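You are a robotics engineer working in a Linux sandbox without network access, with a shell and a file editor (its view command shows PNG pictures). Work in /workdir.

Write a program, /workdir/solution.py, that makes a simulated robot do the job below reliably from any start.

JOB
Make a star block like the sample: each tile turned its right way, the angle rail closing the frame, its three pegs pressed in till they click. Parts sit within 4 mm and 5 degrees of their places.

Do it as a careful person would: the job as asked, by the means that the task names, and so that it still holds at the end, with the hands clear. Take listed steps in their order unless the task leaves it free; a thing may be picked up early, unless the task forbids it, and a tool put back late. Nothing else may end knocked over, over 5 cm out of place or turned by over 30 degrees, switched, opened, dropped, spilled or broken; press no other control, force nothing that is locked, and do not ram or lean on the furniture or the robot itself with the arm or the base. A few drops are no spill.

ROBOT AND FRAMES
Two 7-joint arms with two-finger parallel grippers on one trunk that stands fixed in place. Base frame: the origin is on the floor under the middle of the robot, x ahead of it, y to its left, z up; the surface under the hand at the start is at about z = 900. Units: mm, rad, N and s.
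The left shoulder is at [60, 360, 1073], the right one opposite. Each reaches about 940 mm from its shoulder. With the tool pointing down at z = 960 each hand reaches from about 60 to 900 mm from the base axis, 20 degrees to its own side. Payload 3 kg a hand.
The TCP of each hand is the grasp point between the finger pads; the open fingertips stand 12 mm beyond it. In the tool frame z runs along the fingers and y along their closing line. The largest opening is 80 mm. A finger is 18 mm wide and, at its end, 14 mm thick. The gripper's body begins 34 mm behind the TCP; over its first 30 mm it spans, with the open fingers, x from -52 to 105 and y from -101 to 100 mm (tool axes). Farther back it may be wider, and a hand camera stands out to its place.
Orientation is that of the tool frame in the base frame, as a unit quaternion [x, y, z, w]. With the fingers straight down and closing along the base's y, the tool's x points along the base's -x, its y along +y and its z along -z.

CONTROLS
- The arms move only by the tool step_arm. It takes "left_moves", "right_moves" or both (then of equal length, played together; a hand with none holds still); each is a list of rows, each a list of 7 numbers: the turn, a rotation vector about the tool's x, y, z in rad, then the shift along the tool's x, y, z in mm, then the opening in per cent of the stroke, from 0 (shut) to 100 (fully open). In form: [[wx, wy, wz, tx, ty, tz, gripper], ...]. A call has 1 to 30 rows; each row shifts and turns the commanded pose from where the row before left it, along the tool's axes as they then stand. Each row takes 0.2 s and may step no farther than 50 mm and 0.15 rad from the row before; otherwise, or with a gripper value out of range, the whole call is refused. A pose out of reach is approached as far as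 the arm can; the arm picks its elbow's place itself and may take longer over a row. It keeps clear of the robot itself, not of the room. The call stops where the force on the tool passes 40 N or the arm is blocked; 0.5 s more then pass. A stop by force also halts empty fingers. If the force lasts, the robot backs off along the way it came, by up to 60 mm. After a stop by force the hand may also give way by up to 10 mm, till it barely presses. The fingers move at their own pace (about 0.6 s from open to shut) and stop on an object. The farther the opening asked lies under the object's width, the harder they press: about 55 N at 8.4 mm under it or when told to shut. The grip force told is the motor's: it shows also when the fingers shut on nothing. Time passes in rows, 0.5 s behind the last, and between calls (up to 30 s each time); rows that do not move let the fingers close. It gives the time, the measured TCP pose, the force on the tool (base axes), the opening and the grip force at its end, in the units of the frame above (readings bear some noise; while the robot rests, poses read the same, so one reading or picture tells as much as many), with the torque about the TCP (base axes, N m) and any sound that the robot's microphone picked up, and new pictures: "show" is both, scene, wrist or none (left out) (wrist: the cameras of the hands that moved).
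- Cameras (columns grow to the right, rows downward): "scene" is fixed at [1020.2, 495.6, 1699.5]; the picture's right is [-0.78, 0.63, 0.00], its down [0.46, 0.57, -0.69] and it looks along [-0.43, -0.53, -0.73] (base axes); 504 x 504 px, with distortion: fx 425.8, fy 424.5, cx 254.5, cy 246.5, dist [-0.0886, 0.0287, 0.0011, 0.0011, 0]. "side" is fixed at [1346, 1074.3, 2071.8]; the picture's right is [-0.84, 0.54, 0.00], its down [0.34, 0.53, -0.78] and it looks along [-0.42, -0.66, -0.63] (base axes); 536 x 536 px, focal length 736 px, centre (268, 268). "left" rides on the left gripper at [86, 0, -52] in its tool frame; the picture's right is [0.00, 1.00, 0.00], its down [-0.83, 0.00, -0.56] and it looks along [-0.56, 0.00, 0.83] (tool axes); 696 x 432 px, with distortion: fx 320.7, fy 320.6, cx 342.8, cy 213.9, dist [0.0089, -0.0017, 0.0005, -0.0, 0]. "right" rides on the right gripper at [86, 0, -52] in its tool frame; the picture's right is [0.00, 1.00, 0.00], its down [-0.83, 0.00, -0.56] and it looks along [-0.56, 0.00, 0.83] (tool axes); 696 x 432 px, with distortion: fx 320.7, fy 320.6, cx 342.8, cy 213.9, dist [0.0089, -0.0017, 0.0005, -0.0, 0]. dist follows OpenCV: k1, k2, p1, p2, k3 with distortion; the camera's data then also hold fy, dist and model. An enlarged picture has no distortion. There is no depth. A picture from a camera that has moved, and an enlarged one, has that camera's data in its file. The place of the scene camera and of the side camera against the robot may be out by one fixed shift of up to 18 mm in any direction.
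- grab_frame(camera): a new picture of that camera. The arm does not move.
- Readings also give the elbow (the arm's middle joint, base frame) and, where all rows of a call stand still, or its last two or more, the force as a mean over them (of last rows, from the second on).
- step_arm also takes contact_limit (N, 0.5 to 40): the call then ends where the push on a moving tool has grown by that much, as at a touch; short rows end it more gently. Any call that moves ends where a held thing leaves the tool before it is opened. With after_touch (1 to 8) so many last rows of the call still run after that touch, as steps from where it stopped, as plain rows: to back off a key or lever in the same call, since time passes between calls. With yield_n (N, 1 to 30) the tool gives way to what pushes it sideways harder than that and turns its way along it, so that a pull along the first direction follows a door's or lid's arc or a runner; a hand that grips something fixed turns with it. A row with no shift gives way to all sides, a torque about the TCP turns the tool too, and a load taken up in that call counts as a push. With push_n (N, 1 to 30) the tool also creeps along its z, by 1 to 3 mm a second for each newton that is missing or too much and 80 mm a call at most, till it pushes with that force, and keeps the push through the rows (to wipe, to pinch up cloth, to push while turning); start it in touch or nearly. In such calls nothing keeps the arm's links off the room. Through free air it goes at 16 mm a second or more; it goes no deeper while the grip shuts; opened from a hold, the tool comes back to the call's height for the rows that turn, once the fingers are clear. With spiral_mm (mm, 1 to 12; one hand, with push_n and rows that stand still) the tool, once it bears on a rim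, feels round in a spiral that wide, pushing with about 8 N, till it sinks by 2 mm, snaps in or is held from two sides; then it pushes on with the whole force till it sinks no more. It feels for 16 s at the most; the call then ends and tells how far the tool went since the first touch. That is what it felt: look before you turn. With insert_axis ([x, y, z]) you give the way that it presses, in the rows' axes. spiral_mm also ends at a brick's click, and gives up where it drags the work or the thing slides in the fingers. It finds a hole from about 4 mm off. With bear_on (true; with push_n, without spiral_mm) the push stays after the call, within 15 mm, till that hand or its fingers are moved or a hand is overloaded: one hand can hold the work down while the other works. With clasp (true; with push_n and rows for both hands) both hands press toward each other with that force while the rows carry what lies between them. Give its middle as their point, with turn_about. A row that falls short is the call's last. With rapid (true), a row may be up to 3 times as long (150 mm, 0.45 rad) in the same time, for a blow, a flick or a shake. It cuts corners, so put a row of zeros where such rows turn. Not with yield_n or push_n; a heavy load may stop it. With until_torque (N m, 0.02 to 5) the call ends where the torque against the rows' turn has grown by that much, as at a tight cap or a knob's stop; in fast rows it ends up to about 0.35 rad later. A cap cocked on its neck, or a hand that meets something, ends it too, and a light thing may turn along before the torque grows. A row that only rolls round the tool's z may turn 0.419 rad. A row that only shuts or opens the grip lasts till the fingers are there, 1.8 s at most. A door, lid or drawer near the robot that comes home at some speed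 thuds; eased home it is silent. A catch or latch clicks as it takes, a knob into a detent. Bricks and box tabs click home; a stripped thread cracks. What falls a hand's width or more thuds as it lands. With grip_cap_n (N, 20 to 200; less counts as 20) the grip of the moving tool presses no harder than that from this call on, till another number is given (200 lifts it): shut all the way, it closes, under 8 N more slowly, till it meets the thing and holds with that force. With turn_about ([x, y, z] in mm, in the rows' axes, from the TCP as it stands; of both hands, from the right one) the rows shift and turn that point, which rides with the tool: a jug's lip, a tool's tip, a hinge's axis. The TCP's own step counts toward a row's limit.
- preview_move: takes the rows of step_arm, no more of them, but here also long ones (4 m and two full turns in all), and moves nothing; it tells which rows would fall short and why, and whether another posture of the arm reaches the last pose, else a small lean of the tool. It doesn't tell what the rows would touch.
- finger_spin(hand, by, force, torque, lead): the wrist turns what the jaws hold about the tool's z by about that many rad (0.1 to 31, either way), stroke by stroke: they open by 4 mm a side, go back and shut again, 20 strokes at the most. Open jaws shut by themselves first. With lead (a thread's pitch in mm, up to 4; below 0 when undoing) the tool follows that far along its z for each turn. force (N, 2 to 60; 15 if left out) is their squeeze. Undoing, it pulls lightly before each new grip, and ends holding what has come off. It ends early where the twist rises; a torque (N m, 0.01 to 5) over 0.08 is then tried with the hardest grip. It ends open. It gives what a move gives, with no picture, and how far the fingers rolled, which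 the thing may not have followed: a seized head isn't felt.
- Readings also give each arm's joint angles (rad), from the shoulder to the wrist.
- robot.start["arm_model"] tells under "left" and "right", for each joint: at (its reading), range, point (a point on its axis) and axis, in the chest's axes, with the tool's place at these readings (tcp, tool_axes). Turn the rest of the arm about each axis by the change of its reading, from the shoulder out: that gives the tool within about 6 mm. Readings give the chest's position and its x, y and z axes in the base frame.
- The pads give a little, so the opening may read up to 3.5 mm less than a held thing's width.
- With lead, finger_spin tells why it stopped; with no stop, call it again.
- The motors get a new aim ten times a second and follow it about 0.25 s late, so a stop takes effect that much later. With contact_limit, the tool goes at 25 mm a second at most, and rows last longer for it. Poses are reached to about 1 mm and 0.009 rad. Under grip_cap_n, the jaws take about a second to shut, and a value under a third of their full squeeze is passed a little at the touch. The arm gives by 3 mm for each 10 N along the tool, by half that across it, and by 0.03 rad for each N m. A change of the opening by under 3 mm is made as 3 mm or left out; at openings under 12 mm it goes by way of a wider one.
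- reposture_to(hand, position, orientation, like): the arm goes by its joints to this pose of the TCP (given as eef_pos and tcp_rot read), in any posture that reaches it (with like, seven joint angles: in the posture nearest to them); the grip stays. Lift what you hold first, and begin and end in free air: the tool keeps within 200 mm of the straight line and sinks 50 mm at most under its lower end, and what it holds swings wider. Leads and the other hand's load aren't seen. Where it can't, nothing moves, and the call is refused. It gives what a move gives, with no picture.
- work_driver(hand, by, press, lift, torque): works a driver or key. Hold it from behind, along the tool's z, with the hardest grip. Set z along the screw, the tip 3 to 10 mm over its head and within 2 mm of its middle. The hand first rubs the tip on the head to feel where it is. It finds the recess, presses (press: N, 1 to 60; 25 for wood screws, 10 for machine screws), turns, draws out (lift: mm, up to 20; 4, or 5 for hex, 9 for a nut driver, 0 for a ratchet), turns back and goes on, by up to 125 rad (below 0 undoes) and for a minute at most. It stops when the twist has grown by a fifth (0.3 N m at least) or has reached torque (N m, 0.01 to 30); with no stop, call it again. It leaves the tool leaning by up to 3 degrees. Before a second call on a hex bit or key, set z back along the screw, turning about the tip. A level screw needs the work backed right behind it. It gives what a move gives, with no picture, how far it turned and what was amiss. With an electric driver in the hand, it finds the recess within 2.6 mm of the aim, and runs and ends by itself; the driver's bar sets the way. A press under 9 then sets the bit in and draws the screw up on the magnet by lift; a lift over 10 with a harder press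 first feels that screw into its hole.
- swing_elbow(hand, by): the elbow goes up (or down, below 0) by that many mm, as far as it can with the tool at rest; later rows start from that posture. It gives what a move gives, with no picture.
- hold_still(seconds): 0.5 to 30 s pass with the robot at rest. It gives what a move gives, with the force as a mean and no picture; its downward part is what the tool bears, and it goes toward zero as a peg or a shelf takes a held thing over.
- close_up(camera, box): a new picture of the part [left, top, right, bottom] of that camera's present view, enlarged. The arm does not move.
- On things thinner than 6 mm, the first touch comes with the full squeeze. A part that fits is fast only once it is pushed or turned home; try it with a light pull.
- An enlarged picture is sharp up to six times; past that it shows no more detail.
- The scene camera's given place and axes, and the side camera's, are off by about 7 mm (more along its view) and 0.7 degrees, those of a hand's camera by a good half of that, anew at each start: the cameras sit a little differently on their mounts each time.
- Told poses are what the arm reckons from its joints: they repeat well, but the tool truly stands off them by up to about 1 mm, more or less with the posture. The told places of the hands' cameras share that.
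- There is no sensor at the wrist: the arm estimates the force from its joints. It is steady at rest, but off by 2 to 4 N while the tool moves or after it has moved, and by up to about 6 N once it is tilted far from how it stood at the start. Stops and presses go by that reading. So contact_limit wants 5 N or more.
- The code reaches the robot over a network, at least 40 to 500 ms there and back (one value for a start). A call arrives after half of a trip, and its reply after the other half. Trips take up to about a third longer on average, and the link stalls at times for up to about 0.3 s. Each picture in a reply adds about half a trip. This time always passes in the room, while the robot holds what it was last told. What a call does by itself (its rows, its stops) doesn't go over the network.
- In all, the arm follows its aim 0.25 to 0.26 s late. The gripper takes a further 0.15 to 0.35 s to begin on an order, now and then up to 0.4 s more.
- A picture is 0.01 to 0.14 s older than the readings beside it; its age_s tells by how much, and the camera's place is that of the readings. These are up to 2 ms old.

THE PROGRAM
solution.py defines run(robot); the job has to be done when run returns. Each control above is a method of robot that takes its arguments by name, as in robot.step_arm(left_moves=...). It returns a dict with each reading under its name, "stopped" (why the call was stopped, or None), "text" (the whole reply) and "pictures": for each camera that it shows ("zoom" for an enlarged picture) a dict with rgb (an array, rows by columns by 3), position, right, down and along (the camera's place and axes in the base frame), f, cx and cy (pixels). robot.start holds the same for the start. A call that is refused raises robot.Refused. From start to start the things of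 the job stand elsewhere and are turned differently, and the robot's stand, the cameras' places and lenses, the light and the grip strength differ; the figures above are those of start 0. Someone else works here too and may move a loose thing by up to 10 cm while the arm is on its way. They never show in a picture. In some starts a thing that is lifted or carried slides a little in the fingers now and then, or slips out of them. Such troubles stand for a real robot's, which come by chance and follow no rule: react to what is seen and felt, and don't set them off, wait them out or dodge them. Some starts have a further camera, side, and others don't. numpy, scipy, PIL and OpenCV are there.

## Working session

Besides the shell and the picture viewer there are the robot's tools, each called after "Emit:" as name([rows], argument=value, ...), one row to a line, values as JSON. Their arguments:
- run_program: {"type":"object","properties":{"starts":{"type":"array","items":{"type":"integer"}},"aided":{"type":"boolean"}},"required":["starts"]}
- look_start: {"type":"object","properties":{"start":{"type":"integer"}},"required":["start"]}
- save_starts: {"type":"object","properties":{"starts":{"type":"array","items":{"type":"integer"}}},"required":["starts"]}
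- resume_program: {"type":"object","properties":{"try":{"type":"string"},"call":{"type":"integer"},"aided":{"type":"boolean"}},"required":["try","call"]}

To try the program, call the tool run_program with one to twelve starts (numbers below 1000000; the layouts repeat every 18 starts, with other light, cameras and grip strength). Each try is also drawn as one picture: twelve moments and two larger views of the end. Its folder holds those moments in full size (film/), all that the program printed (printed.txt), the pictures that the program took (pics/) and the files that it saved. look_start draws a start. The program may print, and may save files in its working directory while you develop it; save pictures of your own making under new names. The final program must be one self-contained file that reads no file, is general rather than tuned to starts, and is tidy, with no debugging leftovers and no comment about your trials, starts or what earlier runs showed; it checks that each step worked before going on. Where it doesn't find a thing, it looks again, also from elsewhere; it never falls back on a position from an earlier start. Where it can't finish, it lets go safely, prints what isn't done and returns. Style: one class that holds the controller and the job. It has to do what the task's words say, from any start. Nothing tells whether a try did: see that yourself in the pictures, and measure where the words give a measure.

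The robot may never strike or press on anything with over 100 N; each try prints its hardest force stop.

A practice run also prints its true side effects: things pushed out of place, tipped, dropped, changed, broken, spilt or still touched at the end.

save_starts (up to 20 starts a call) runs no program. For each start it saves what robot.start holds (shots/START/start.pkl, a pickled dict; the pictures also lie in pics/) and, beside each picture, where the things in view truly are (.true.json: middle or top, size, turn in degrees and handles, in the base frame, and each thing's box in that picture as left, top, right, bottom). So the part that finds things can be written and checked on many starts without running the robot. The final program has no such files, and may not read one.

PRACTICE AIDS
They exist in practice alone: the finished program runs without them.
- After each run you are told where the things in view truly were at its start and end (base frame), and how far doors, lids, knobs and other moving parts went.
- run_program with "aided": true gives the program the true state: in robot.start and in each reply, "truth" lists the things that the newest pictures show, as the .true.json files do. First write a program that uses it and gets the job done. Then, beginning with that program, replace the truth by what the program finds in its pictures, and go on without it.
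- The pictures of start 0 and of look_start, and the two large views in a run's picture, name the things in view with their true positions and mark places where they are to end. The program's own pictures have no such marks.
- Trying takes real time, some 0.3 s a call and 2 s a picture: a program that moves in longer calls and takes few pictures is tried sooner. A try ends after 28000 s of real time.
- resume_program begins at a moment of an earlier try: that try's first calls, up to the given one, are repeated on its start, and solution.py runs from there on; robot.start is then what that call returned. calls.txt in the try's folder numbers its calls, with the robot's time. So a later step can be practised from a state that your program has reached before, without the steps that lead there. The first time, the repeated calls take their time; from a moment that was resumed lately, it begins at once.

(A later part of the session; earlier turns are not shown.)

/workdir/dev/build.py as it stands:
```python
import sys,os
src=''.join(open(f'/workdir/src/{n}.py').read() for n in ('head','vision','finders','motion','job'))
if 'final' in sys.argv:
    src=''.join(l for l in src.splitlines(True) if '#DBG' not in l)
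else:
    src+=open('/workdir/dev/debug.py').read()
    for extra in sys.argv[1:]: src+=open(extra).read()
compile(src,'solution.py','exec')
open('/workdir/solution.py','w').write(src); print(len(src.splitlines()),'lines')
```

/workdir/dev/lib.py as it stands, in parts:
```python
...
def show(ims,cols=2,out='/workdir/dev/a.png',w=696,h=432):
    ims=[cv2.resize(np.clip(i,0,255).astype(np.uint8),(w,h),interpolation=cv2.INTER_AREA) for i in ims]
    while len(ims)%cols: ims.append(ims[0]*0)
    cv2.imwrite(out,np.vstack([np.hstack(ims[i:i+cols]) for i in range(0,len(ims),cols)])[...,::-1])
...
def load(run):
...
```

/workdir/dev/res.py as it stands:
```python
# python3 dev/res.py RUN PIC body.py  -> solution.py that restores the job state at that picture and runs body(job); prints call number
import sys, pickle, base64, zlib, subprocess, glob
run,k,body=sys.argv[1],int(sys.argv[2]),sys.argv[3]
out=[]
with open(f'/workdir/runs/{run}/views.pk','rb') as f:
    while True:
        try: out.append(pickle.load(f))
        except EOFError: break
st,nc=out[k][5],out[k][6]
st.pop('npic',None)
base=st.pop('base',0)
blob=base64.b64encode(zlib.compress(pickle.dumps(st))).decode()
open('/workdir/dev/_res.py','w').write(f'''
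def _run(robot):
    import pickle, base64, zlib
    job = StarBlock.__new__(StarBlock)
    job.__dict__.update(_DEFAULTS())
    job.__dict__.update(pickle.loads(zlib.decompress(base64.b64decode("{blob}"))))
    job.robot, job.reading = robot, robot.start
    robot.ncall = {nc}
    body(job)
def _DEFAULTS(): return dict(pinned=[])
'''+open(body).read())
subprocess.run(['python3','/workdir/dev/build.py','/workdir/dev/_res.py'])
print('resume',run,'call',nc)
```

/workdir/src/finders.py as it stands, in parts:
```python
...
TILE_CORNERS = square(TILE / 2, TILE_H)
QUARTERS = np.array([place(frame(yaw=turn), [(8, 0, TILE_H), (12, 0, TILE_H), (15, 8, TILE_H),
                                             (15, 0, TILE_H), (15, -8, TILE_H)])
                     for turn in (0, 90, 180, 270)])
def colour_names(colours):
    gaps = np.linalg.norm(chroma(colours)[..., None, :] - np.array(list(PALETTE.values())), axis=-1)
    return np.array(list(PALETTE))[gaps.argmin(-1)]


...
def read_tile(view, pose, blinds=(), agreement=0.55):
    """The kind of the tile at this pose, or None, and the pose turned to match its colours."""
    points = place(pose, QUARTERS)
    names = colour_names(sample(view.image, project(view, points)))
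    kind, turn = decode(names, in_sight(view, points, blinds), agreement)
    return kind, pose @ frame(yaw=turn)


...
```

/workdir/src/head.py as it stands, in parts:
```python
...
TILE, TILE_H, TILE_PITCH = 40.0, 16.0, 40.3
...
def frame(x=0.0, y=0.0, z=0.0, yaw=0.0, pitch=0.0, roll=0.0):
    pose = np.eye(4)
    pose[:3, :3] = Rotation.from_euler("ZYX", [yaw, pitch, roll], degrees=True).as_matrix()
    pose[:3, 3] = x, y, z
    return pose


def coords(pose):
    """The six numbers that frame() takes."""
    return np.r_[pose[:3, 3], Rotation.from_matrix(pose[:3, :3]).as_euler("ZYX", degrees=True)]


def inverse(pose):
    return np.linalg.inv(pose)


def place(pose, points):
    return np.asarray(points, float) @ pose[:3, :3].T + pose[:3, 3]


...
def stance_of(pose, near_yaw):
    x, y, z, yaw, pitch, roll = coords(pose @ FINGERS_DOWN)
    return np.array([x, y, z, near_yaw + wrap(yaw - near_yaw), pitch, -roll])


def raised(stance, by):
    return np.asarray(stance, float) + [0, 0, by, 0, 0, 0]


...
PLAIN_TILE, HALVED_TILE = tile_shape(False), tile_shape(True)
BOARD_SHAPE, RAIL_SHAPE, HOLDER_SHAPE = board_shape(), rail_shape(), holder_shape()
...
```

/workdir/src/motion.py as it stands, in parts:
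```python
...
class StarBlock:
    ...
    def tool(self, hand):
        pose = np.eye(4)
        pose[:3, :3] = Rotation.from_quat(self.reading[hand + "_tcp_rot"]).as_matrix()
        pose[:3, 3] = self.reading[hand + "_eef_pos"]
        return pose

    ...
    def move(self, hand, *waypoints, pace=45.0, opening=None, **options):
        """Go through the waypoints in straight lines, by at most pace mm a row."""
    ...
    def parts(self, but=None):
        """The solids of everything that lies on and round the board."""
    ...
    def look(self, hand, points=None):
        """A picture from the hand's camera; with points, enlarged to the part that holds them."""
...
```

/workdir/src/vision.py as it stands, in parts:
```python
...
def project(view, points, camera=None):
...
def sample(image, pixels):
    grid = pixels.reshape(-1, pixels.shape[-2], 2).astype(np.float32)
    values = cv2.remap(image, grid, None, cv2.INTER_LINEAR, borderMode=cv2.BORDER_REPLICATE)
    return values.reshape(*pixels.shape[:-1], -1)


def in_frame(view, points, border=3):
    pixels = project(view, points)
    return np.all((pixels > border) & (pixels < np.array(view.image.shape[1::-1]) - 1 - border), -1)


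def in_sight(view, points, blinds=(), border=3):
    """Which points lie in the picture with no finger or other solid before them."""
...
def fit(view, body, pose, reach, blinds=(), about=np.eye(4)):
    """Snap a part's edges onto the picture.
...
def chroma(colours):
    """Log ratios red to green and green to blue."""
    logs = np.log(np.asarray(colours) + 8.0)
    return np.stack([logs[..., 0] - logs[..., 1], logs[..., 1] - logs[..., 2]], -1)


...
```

View /workdir/runs/015_start12/film.png

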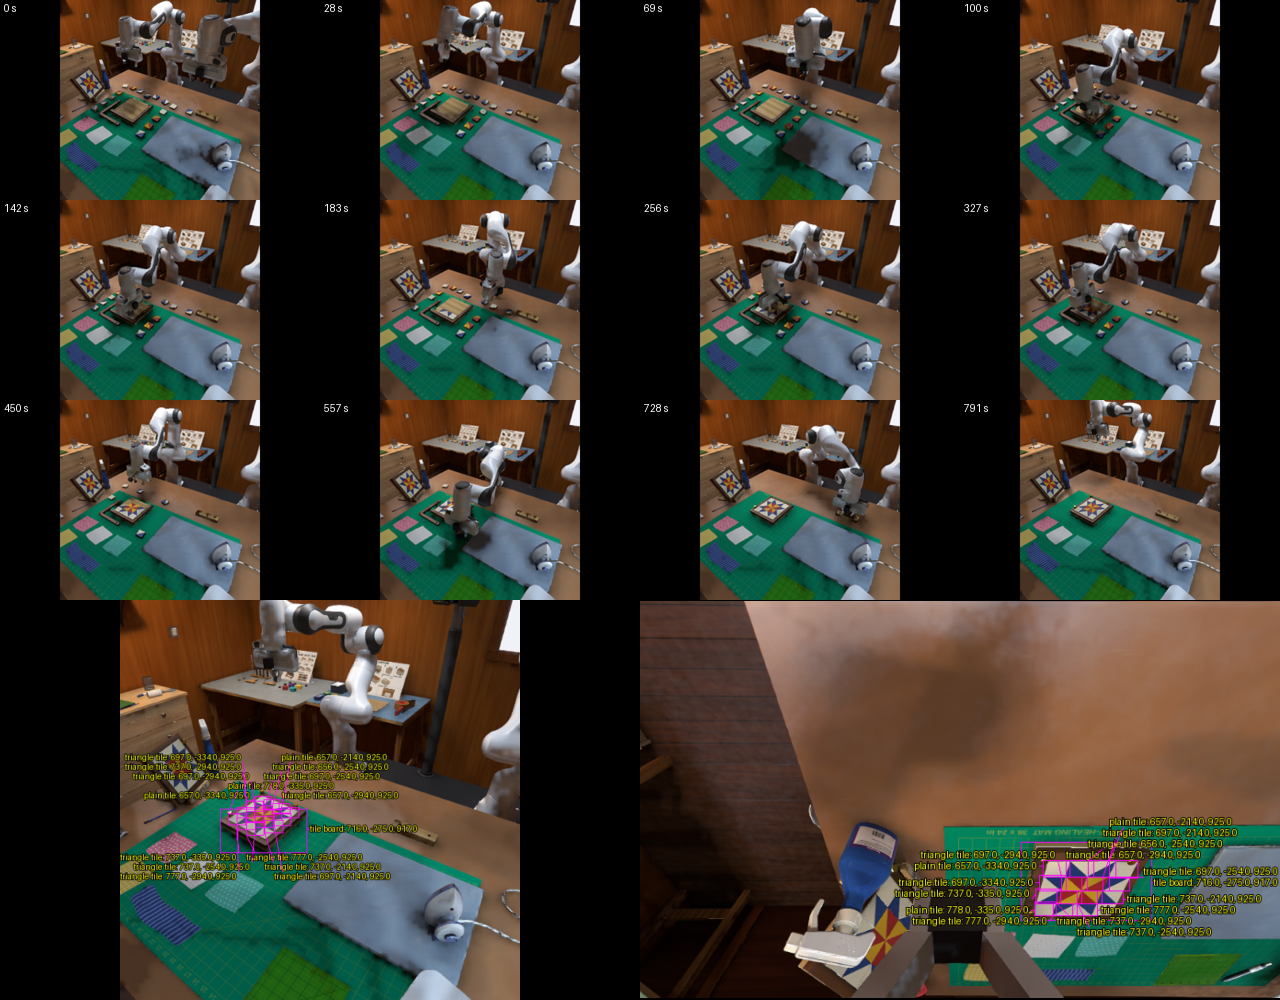

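```bash
cd /workdir
ls runs/015_start3/pics | tail -n 32 | tr '\n' ' '; cat dev/sheet.py; ls runs/015_start3
```

```text
503_zoom.json 503_zoom.png 507_zoom.json 507_zoom.png 511_zoom.json 511_zoom.png 515_zoom.json 515_zoom.png 520_zoom.json 520_zoom.png 522_right.json 522_right.png 524_right.json 524_right.png 526_zoom.json 526_zoom.png 528_right.json 528_right.png 530_zoom.json 530_zoom.png 532_right.json 532_right.png 534_zoom.json 534_zoom.png 536_zoom.json 536_zoom.png 538_zoom.json 538_zoom.png 540_right.json 540_right.png 542_right.json 542_right.png import cv2,glob,numpy as np,sys
def sheet(fs,out,cols=2,w=696,h=432):
    ims=[]
    for f in fs:
        im=cv2.imread(f); s=min(w/im.shape[1],h/im.shape[0]); im=cv2.resize(im,None,fx=s,fy=s,interpolation=cv2.INTER_AREA)
        c=np.zeros((h,w,3),np.uint8); c[:im.shape[0],:im.shape[1]]=im[:h,:w]
        cv2.putText(c,f.split('/')[-1][:-4],(4,16),0,0.5,(255,255,255),1); ims.append(c)
    while len(ims)%cols: ims.append(ims[0]*0)
    cv2.imwrite(out,np.vstack([np.hstack(ims[i:i+cols]) for i in range(0,len(ims),cols)]))
if __name__=='__main__':
    cols=int(sys.argv[1]); w=int(sys.argv[2])
    sheet(sys.argv[3:],'dev/a.png',cols,w,w*432//696)
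calls.txt
film
film.png
joints.txt
log.txt
pics
printed.txt
solution.py
views.pk
```

```bash
cd /workdir && cat > dev/t20.py <<'E'
exec(open('/workdir/dev/lib.py').read())
ims=[]
for run,ks in (('015_start3',(80,87,88)),('015_start9',(78,85)),('015_start5',(85,))):
    g=load(run)
    for k in ks:
        v,j=g(k); im=np.clip(v.image,0,255).astype(np.uint8).copy()
        ims.append(im)
show(ims,2)
E
python3 dev/t20.py
```

```text
(no output)
```

View /workdir/dev/a.png

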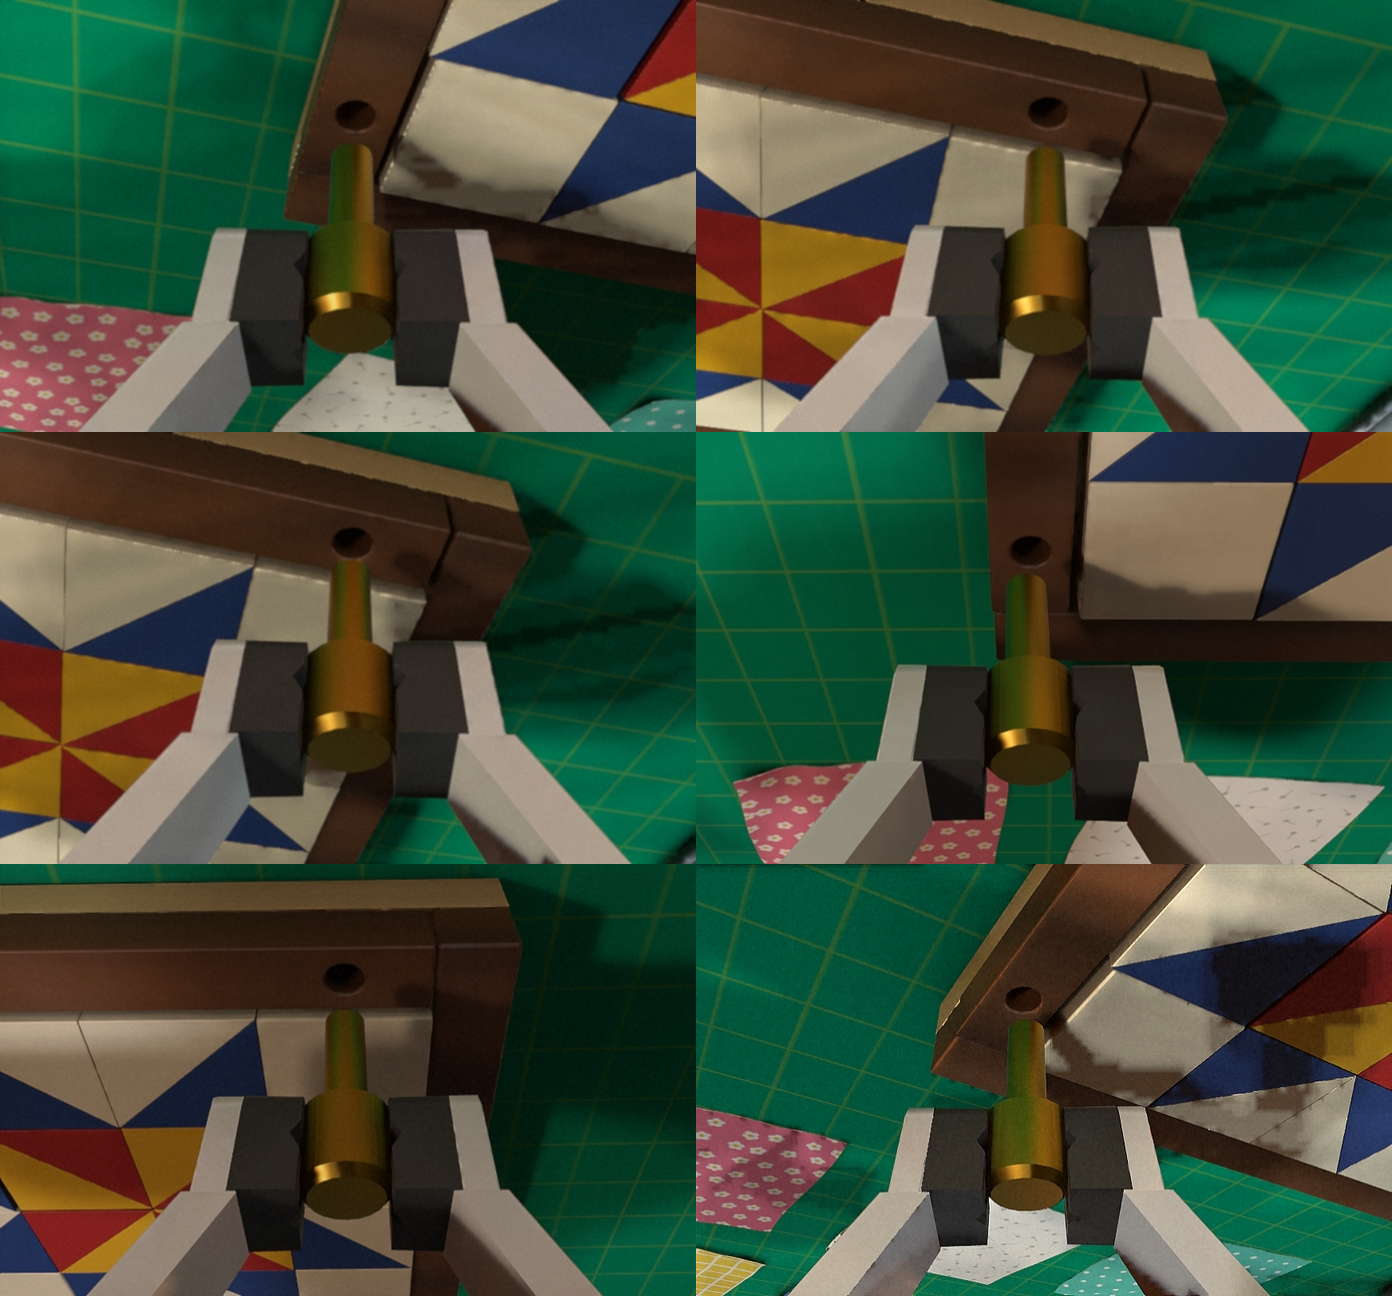

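```bash
cd /workdir && cat > dev/t20.py <<'E'
exec(open('/workdir/dev/lib.py').read())
ims=[]
for run,ks in (('015_start0',(72,)),('015_start5',(86,87,89,91))):
    g=load(run)
    for k in ks:
        v,j=g(k); im=np.clip(v.image,0,255).astype(np.uint8).copy()
        ims.append(im)
ims.append(cv2.imread(sorted(glob.glob('/workdir/runs/015_start16/film/*'))[-1])[...,::-1])
show(ims,2)
v,j=load('015_start0')(72)
pose=j.board@frame(-61.5,-18.8,14,-89.6)
print(read_tile(v,pose,j.parts())[0]); pts=place(pose,QUARTERS); c=sample(v.image,project(v,pts)); print(colour_names(c)); print(c.mean(1)); print(chroma(c).mean(1)); print(in_sight(v,pts,j.parts()))
print(in_frame(v,place(pose,TILE_CORNERS),6))
f=fit(v,HALVED_TILE,pose,[3,3,0,6,0,0],j.parts()); print(f.quality,f.count)
on_top = f.points[f.points[:, 2] == TILE_H]
print([np.sum(sign * on_top[:, axis] == TILE / 2) for axis in (0, 1) for sign in (1, -1)])
E
python3 dev/t20.py; ls runs/015_start16/film; tail -n 5 runs/015_start16/calls.txt | cut -c1-400
```

```text
plain
[['cream' 'cream' 'blue' 'cream' 'cream']
 ['blue' 'blue' 'cream' 'blue' 'blue']
 ['brown' 'brown' 'brown' 'brown' 'brown']
 ['brown' 'brown' 'wood' 'brown' 'wood']]
[[30.58 29.2  31.3 ]
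 [ 8.48  6.87 11.9 ]
 [51.59 37.18 25.58]
 [52.07 36.13 23.42]]
[[ 0.03 -0.08]
 [ 0.11 -0.29]
 [ 0.28  0.3 ]
 [ 0.31  0.34]]
[[ True  True  True  True  True]
 [ True  True  True  True  True]
 [ True  True  True  True  True]
 [ True  True  True  True  True]]
[ True  True  True  True]
0.8918918918918919 33
[np.int64(5), np.int64(2), np.int64(5), np.int64(5)]
00_0s.png
01_12s.png
02_21s.png
03_39s.png
04_45s.png
05_64s.png
06_69s.png
07_81s.png
08_90s.png
09_104s.png
10_110s.png
11_119s.png
44 108.7 s grab_frame
45 110.1 s step_arm
46 112.0 s step_arm
47 113.2 s step_arm
48 119.3 s step_arm
```

View /workdir/dev/a.png

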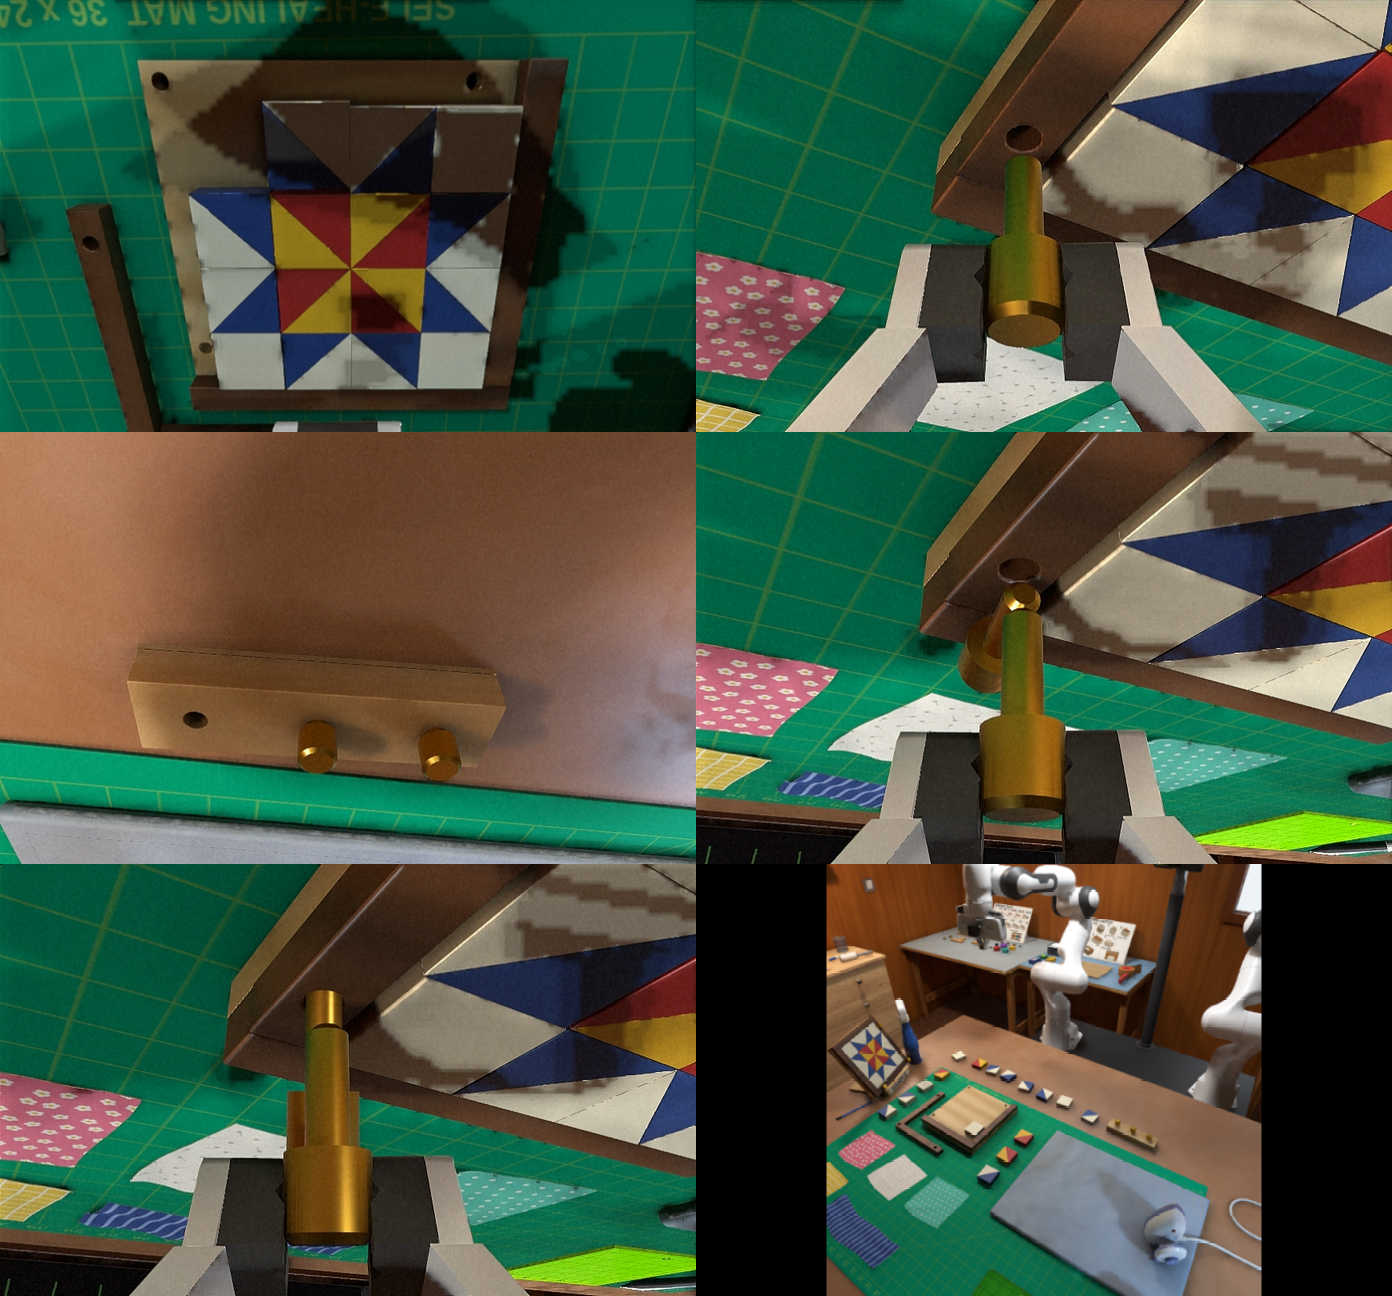

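```bash
cd /workdir && cat > dev/b1.py <<'E'
def body(job):
    hand='right'; arm=job.arms[hand]
    above=arm.aim.copy()
    for off in ((2.5,0),(-2.5,0),(0,2.5),(0,-2.5),(-2,-2)):
        st=above+np.r_[off,0,0,0,0]
        job.move(hand,st)
        job.move(hand,raised(st,-16),pace=3,contact_limit=8)
        a=stance_of(job.tool(hand),st[3]); t=job.reading['time_s']
        r=job.robot.step_arm(right_moves=[[0,0,0,0,0,0,0]]*3,push_n=9,spiral_mm=5)
        job.reading=r
        b=stance_of(job.tool(hand),st[3])
        job.note('spiral',off,a,b-a,r['time_s']-t,r['right_ft_force'],r['stopped'],[l for l in r['text'].split('\n') if 'spiral' in l or 'touch' in l])
        arm.aim=b
        job.move(hand,raised(b,30),pace=6)
        job.note('lifted',stance_of(job.tool(hand),st[3])-b,job.reading['right_width'])
        arm.aim=stance_of(job.tool(hand),st[3])
        job.move(hand,above)
        v=job.look(hand)
        f=fit(v,RAIL_SHAPE,job.rail,[3,3,0,1,0,0],job.parts(job.rail))
        job.note('rail',f.quality,coords(inverse(job.rail)@f.pose))
E
python3 dev/res.py 015_start3 80 dev/b1.py
```

```text
1579 lines
resume 015_start3 call 398
```

Emit:
resume_program(try="015_start3", call=398)

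```text
start 3: the program ran to its end; ended at 780 s after 30 calls; force stops 0; side effects: sb peg2 is still touched; picture: runs/016_start3/film.png
truly, at the start (base frame, mm): tile board middle [665.0, -225.0, 917.0], turned -90.0 degrees; plain tile middle [473.0, -460.0, 908.0], turned -98.0 degrees; triangle tile middle [455.0, -170.0, 908.0], turned 65.0 degrees; triangle tile middle [794.0, -45.0, 911.0], turned 4.0 degrees; plain tile middle [476.0, -19.0, 908.0], turned -172.0 degrees; triangle tile middle [794.0, -446.0, 911.0], turned -90.0 degrees; triangle tile middle [646.0, -45.0, 911.0], turned 2.0 degrees; triangle tile middle [720.0, -45.0, 911.0], turned 91.0 degrees; triangle tile middle [460.0, -93.0, 908.0], turned -103.0 degrees; triangle tile middle [471.0, -239.0, 908.0], turned -11.0 degrees; triangle tile middle [572.0, -446.0, 911.0], turned -178.0 degrees; triangle tile middle [461.0, -401.0, 908.0], turned -84.0 degrees; triangle tile middle [450.0, 57.0, 908.0], turned -146.0 degrees; plain tile middle [646.0, -446.0, 911.0], turned 175.0 degrees; triangle tile middle [474.0, -333.0, 908.0], turned -170.0 degrees; triangle tile middle [720.0, -446.0, 911.0], turned -180.0 degrees
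truly, at the end (base frame, mm): tile board middle [666.0, -227.0, 932.0], turned -92.0 degrees; plain tile middle [726.0, -286.0, 949.0], turned -91.0 degrees; triangle tile middle [727.0, -206.0, 936.0], turned 89.0 degrees; triangle tile middle [607.0, -203.0, 936.0], turned -2.0 degrees; plain tile middle [608.0, -164.0, 930.0], turned 178.0 degrees; triangle tile middle [606.0, -243.0, 942.0], turned -91.0 degrees; triangle tile middle [647.0, -204.0, 936.0], turned -2.0 degrees; triangle tile middle [647.0, -244.0, 942.0], turned 88.0 degrees; triangle tile middle [688.0, -166.0, 930.0], turned -92.0 degrees; triangle tile middle [686.0, -285.0, 949.0], turned -1.0 degrees; triangle tile middle [687.0, -245.0, 942.0], turned 179.0 degrees; triangle tile middle [687.0, -206.0, 936.0], turned -91.0 degrees; triangle tile middle [646.0, -284.0, 949.0], turned 89.0 degrees; plain tile middle [606.0, -283.0, 949.0], turned 178.0 degrees; triangle tile middle [648.0, -165.0, 930.0], turned 178.0 degrees; triangle tile middle [727.0, -246.0, 942.0], turned 179.0 degrees
cpu 0
```

```bash
cd /workdir && cat runs/016_start3/log.txt | cut -c1-420
```

```text
  708 p-1 c401 spiral (2.5, 0) [729.0 -315.5 961.5 14.9 -0.1 0.4] [2.4 0.3 -13.7 0.2 -0.4 -0.5] 10.30 [-0.3 -2.6 -1.9] stopped in row 3 (right hand): it sank and bears again, or is held from two sides; the commanded pose is now the measured one ['the right tool went since the first touch: [2.7, -0.5, -2.8]']
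  710 p-1 c402 lifted [0.2 1.8 29.7 0.1 0.2 -0.5] 13.60
  711 p0 c404 rail 0.36 [-1.6 1.0 0.0 -1.7 0.0 0.0]
  732 p0 c407 spiral (-2.5, 0) [724.7 -316.0 961.7 14.8 -0.1 0.0] [-3.4 -6.2 -13.4 0.0 -0.2 0.3] 18.00 [5.0 -4.3 0.9] None ['the right tool went since the first touch: [-3.4, -5.6, -0.9]']
  734 p0 c408 STOP right  [721.3 -322.2 978.3 14.8 -0.3 0.3] [-1.8 3.3 -4.2 -0.0 0.4 -0.4]
  734 p0 c408 lifted [-1.8 3.3 25.8 -0.0 0.4 -0.4] 13.60
  735 p1 c410 rail 0.33 [-1.1 1.2 0.0 -1.4 0.0 0.0]
  756 p1 c413 spiral (0, 2.5) [726.9 -313.9 961.6 14.8 -0.2 0.5] [-5.8 1.3 -13.4 -0.0 0.5 -0.3] 17.50 [-1.0 -5.8 1.1] None ['the right tool went since the first touch: [-5.8, 0.8, -7.3]']
  757 p1 c414 STOP right  [721.1 -312.6 978.2 14.8 0.4 0.2] [-0.9 3.8 -2.1 0.1 0.1 -0.5]
  757 p1 c414 lifted [-0.9 3.8 27.9 0.1 0.1 -0.5] 13.60
  758 p2 c416 rail 0.33 [-1.1 1.1 0.0 -1.5 0.0 0.0]
  766 p2 c419 spiral (0, -2.5) [727.6 -318.9 963.3 14.8 0.0 0.3] [-0.4 -2.4 -9.1 -0.0 0.2 -0.1] 4.00 [0.7 -0.8 -3.4] stopped in row 3 (right hand): it sank and bears again, or is held from two sides; the commanded pose is now the measured one ['the right tool went since the first touch: [-0.3, -2.8, -8.9]']
  767 p2 c420 lifted [-0.1 -0.3 30.2 0.0 -0.0 -0.1] 13.60
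  768 p3 c422 rail 0.60 [-1.2 -2.8 0.0 -1.5 0.0 0.0]
  772 p3 c424 STOP right stopped in row 7 (right hand): the force on the tool changed by as muc [724.8 -317.7 961.5 14.9 0.0 0.1] [0.4 0.3 2.8 -0.1 -0.2 -0.1]
  777 p3 c425 spiral (-2, -2) [725.2 -317.4 964.3 14.8 -0.2 0.0] [1.5 -4.2 -16.3 -0.1 -0.2 0.1] 5.50 [-1.1 0.8 -1.6] stopped in row 3 (right hand): it sank and bears again, or is held from two sides; the commanded pose is now the measured one ['the right tool went since the first touch: [1.5, -4.2, -16.1]']
  779 p3 c426 lifted [0.3 0.0 30.3 -0.0 0.1 -0.1] 13.60
  780 p4 c428 rail 0.32 [-0.4 1.4 0.0 -1.6 0.0 0.0]
```

```bash
cd /workdir && python3 dev/sheet.py 3 464 $(ls runs/016_start3/pics/*right.png | tail -n 6); ls runs/016_start3/pics/ | tail -n 14 | tr '\n' ' '
```

```text
446_zoom.json 446_zoom.png 453_right.json 453_right.png 459_right.json 459_right.png 466_right.json 466_right.png 472_right.json 472_right.png 478_right.json 478_right.png 
```

View /workdir/dev/a.png

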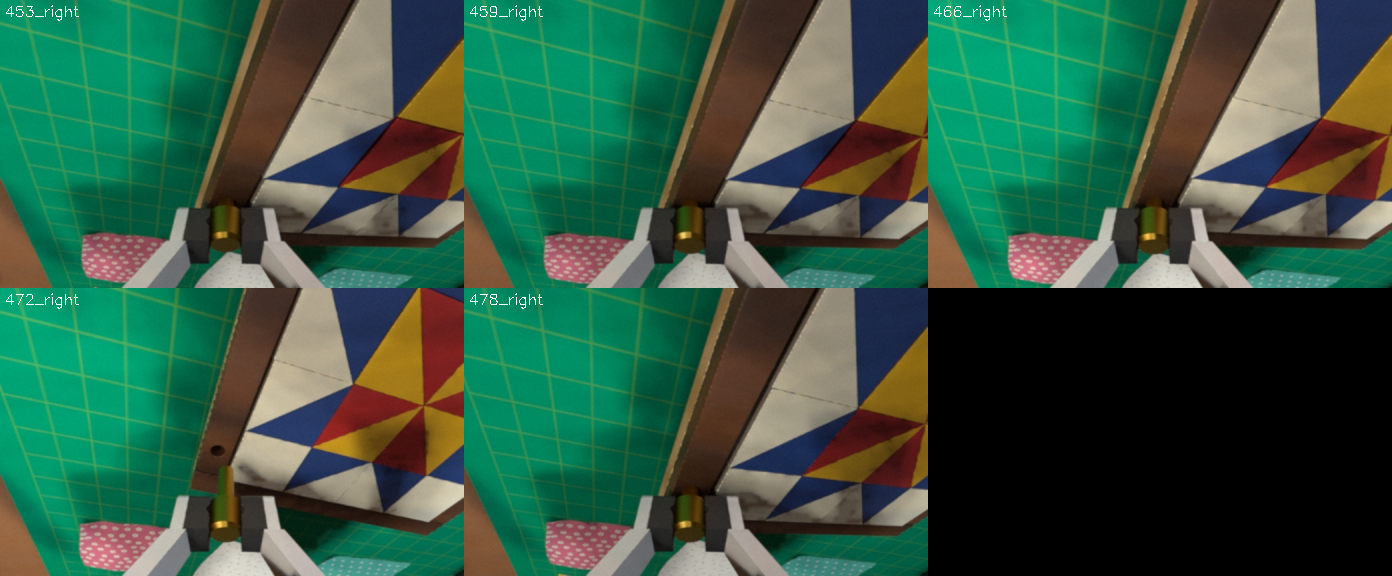

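```bash
cd /workdir
cat > dev/t20.py <<'E'
exec(open('/workdir/dev/lib.py').read())
ims=[]
for run,k,x,y in (('015_start5',89,325,170),('015_start5',91,325,150),('015_start3',80,352,150),('015_start9',85,345,140),('015_start5',96,335,150),('015_start12',79,340,150)):
    v,j=load(run)(k); im=np.clip(v.image,0,255).astype(np.uint8)
    ims.append(cv2.resize(im[y-55:y+55,x-55:x+55],(440,440),interpolation=cv2.INTER_CUBIC))
    print(v.focal, np.linalg.norm(v.eye-place(v.tool,[0,0,34])))
show(ims,3,w=440,h=440)
E
python3 dev/t20.py
```

```text
[546.3 546.3] 120.7918343882156
[557. 557.] 121.09438685398493
[604.8 604.8] 121.24966363093674
[585.9 585.9] 121.53046229473755
[544.9 544.9] 121.05755427898488
[603.3 603.3] 120.98619452249676
```

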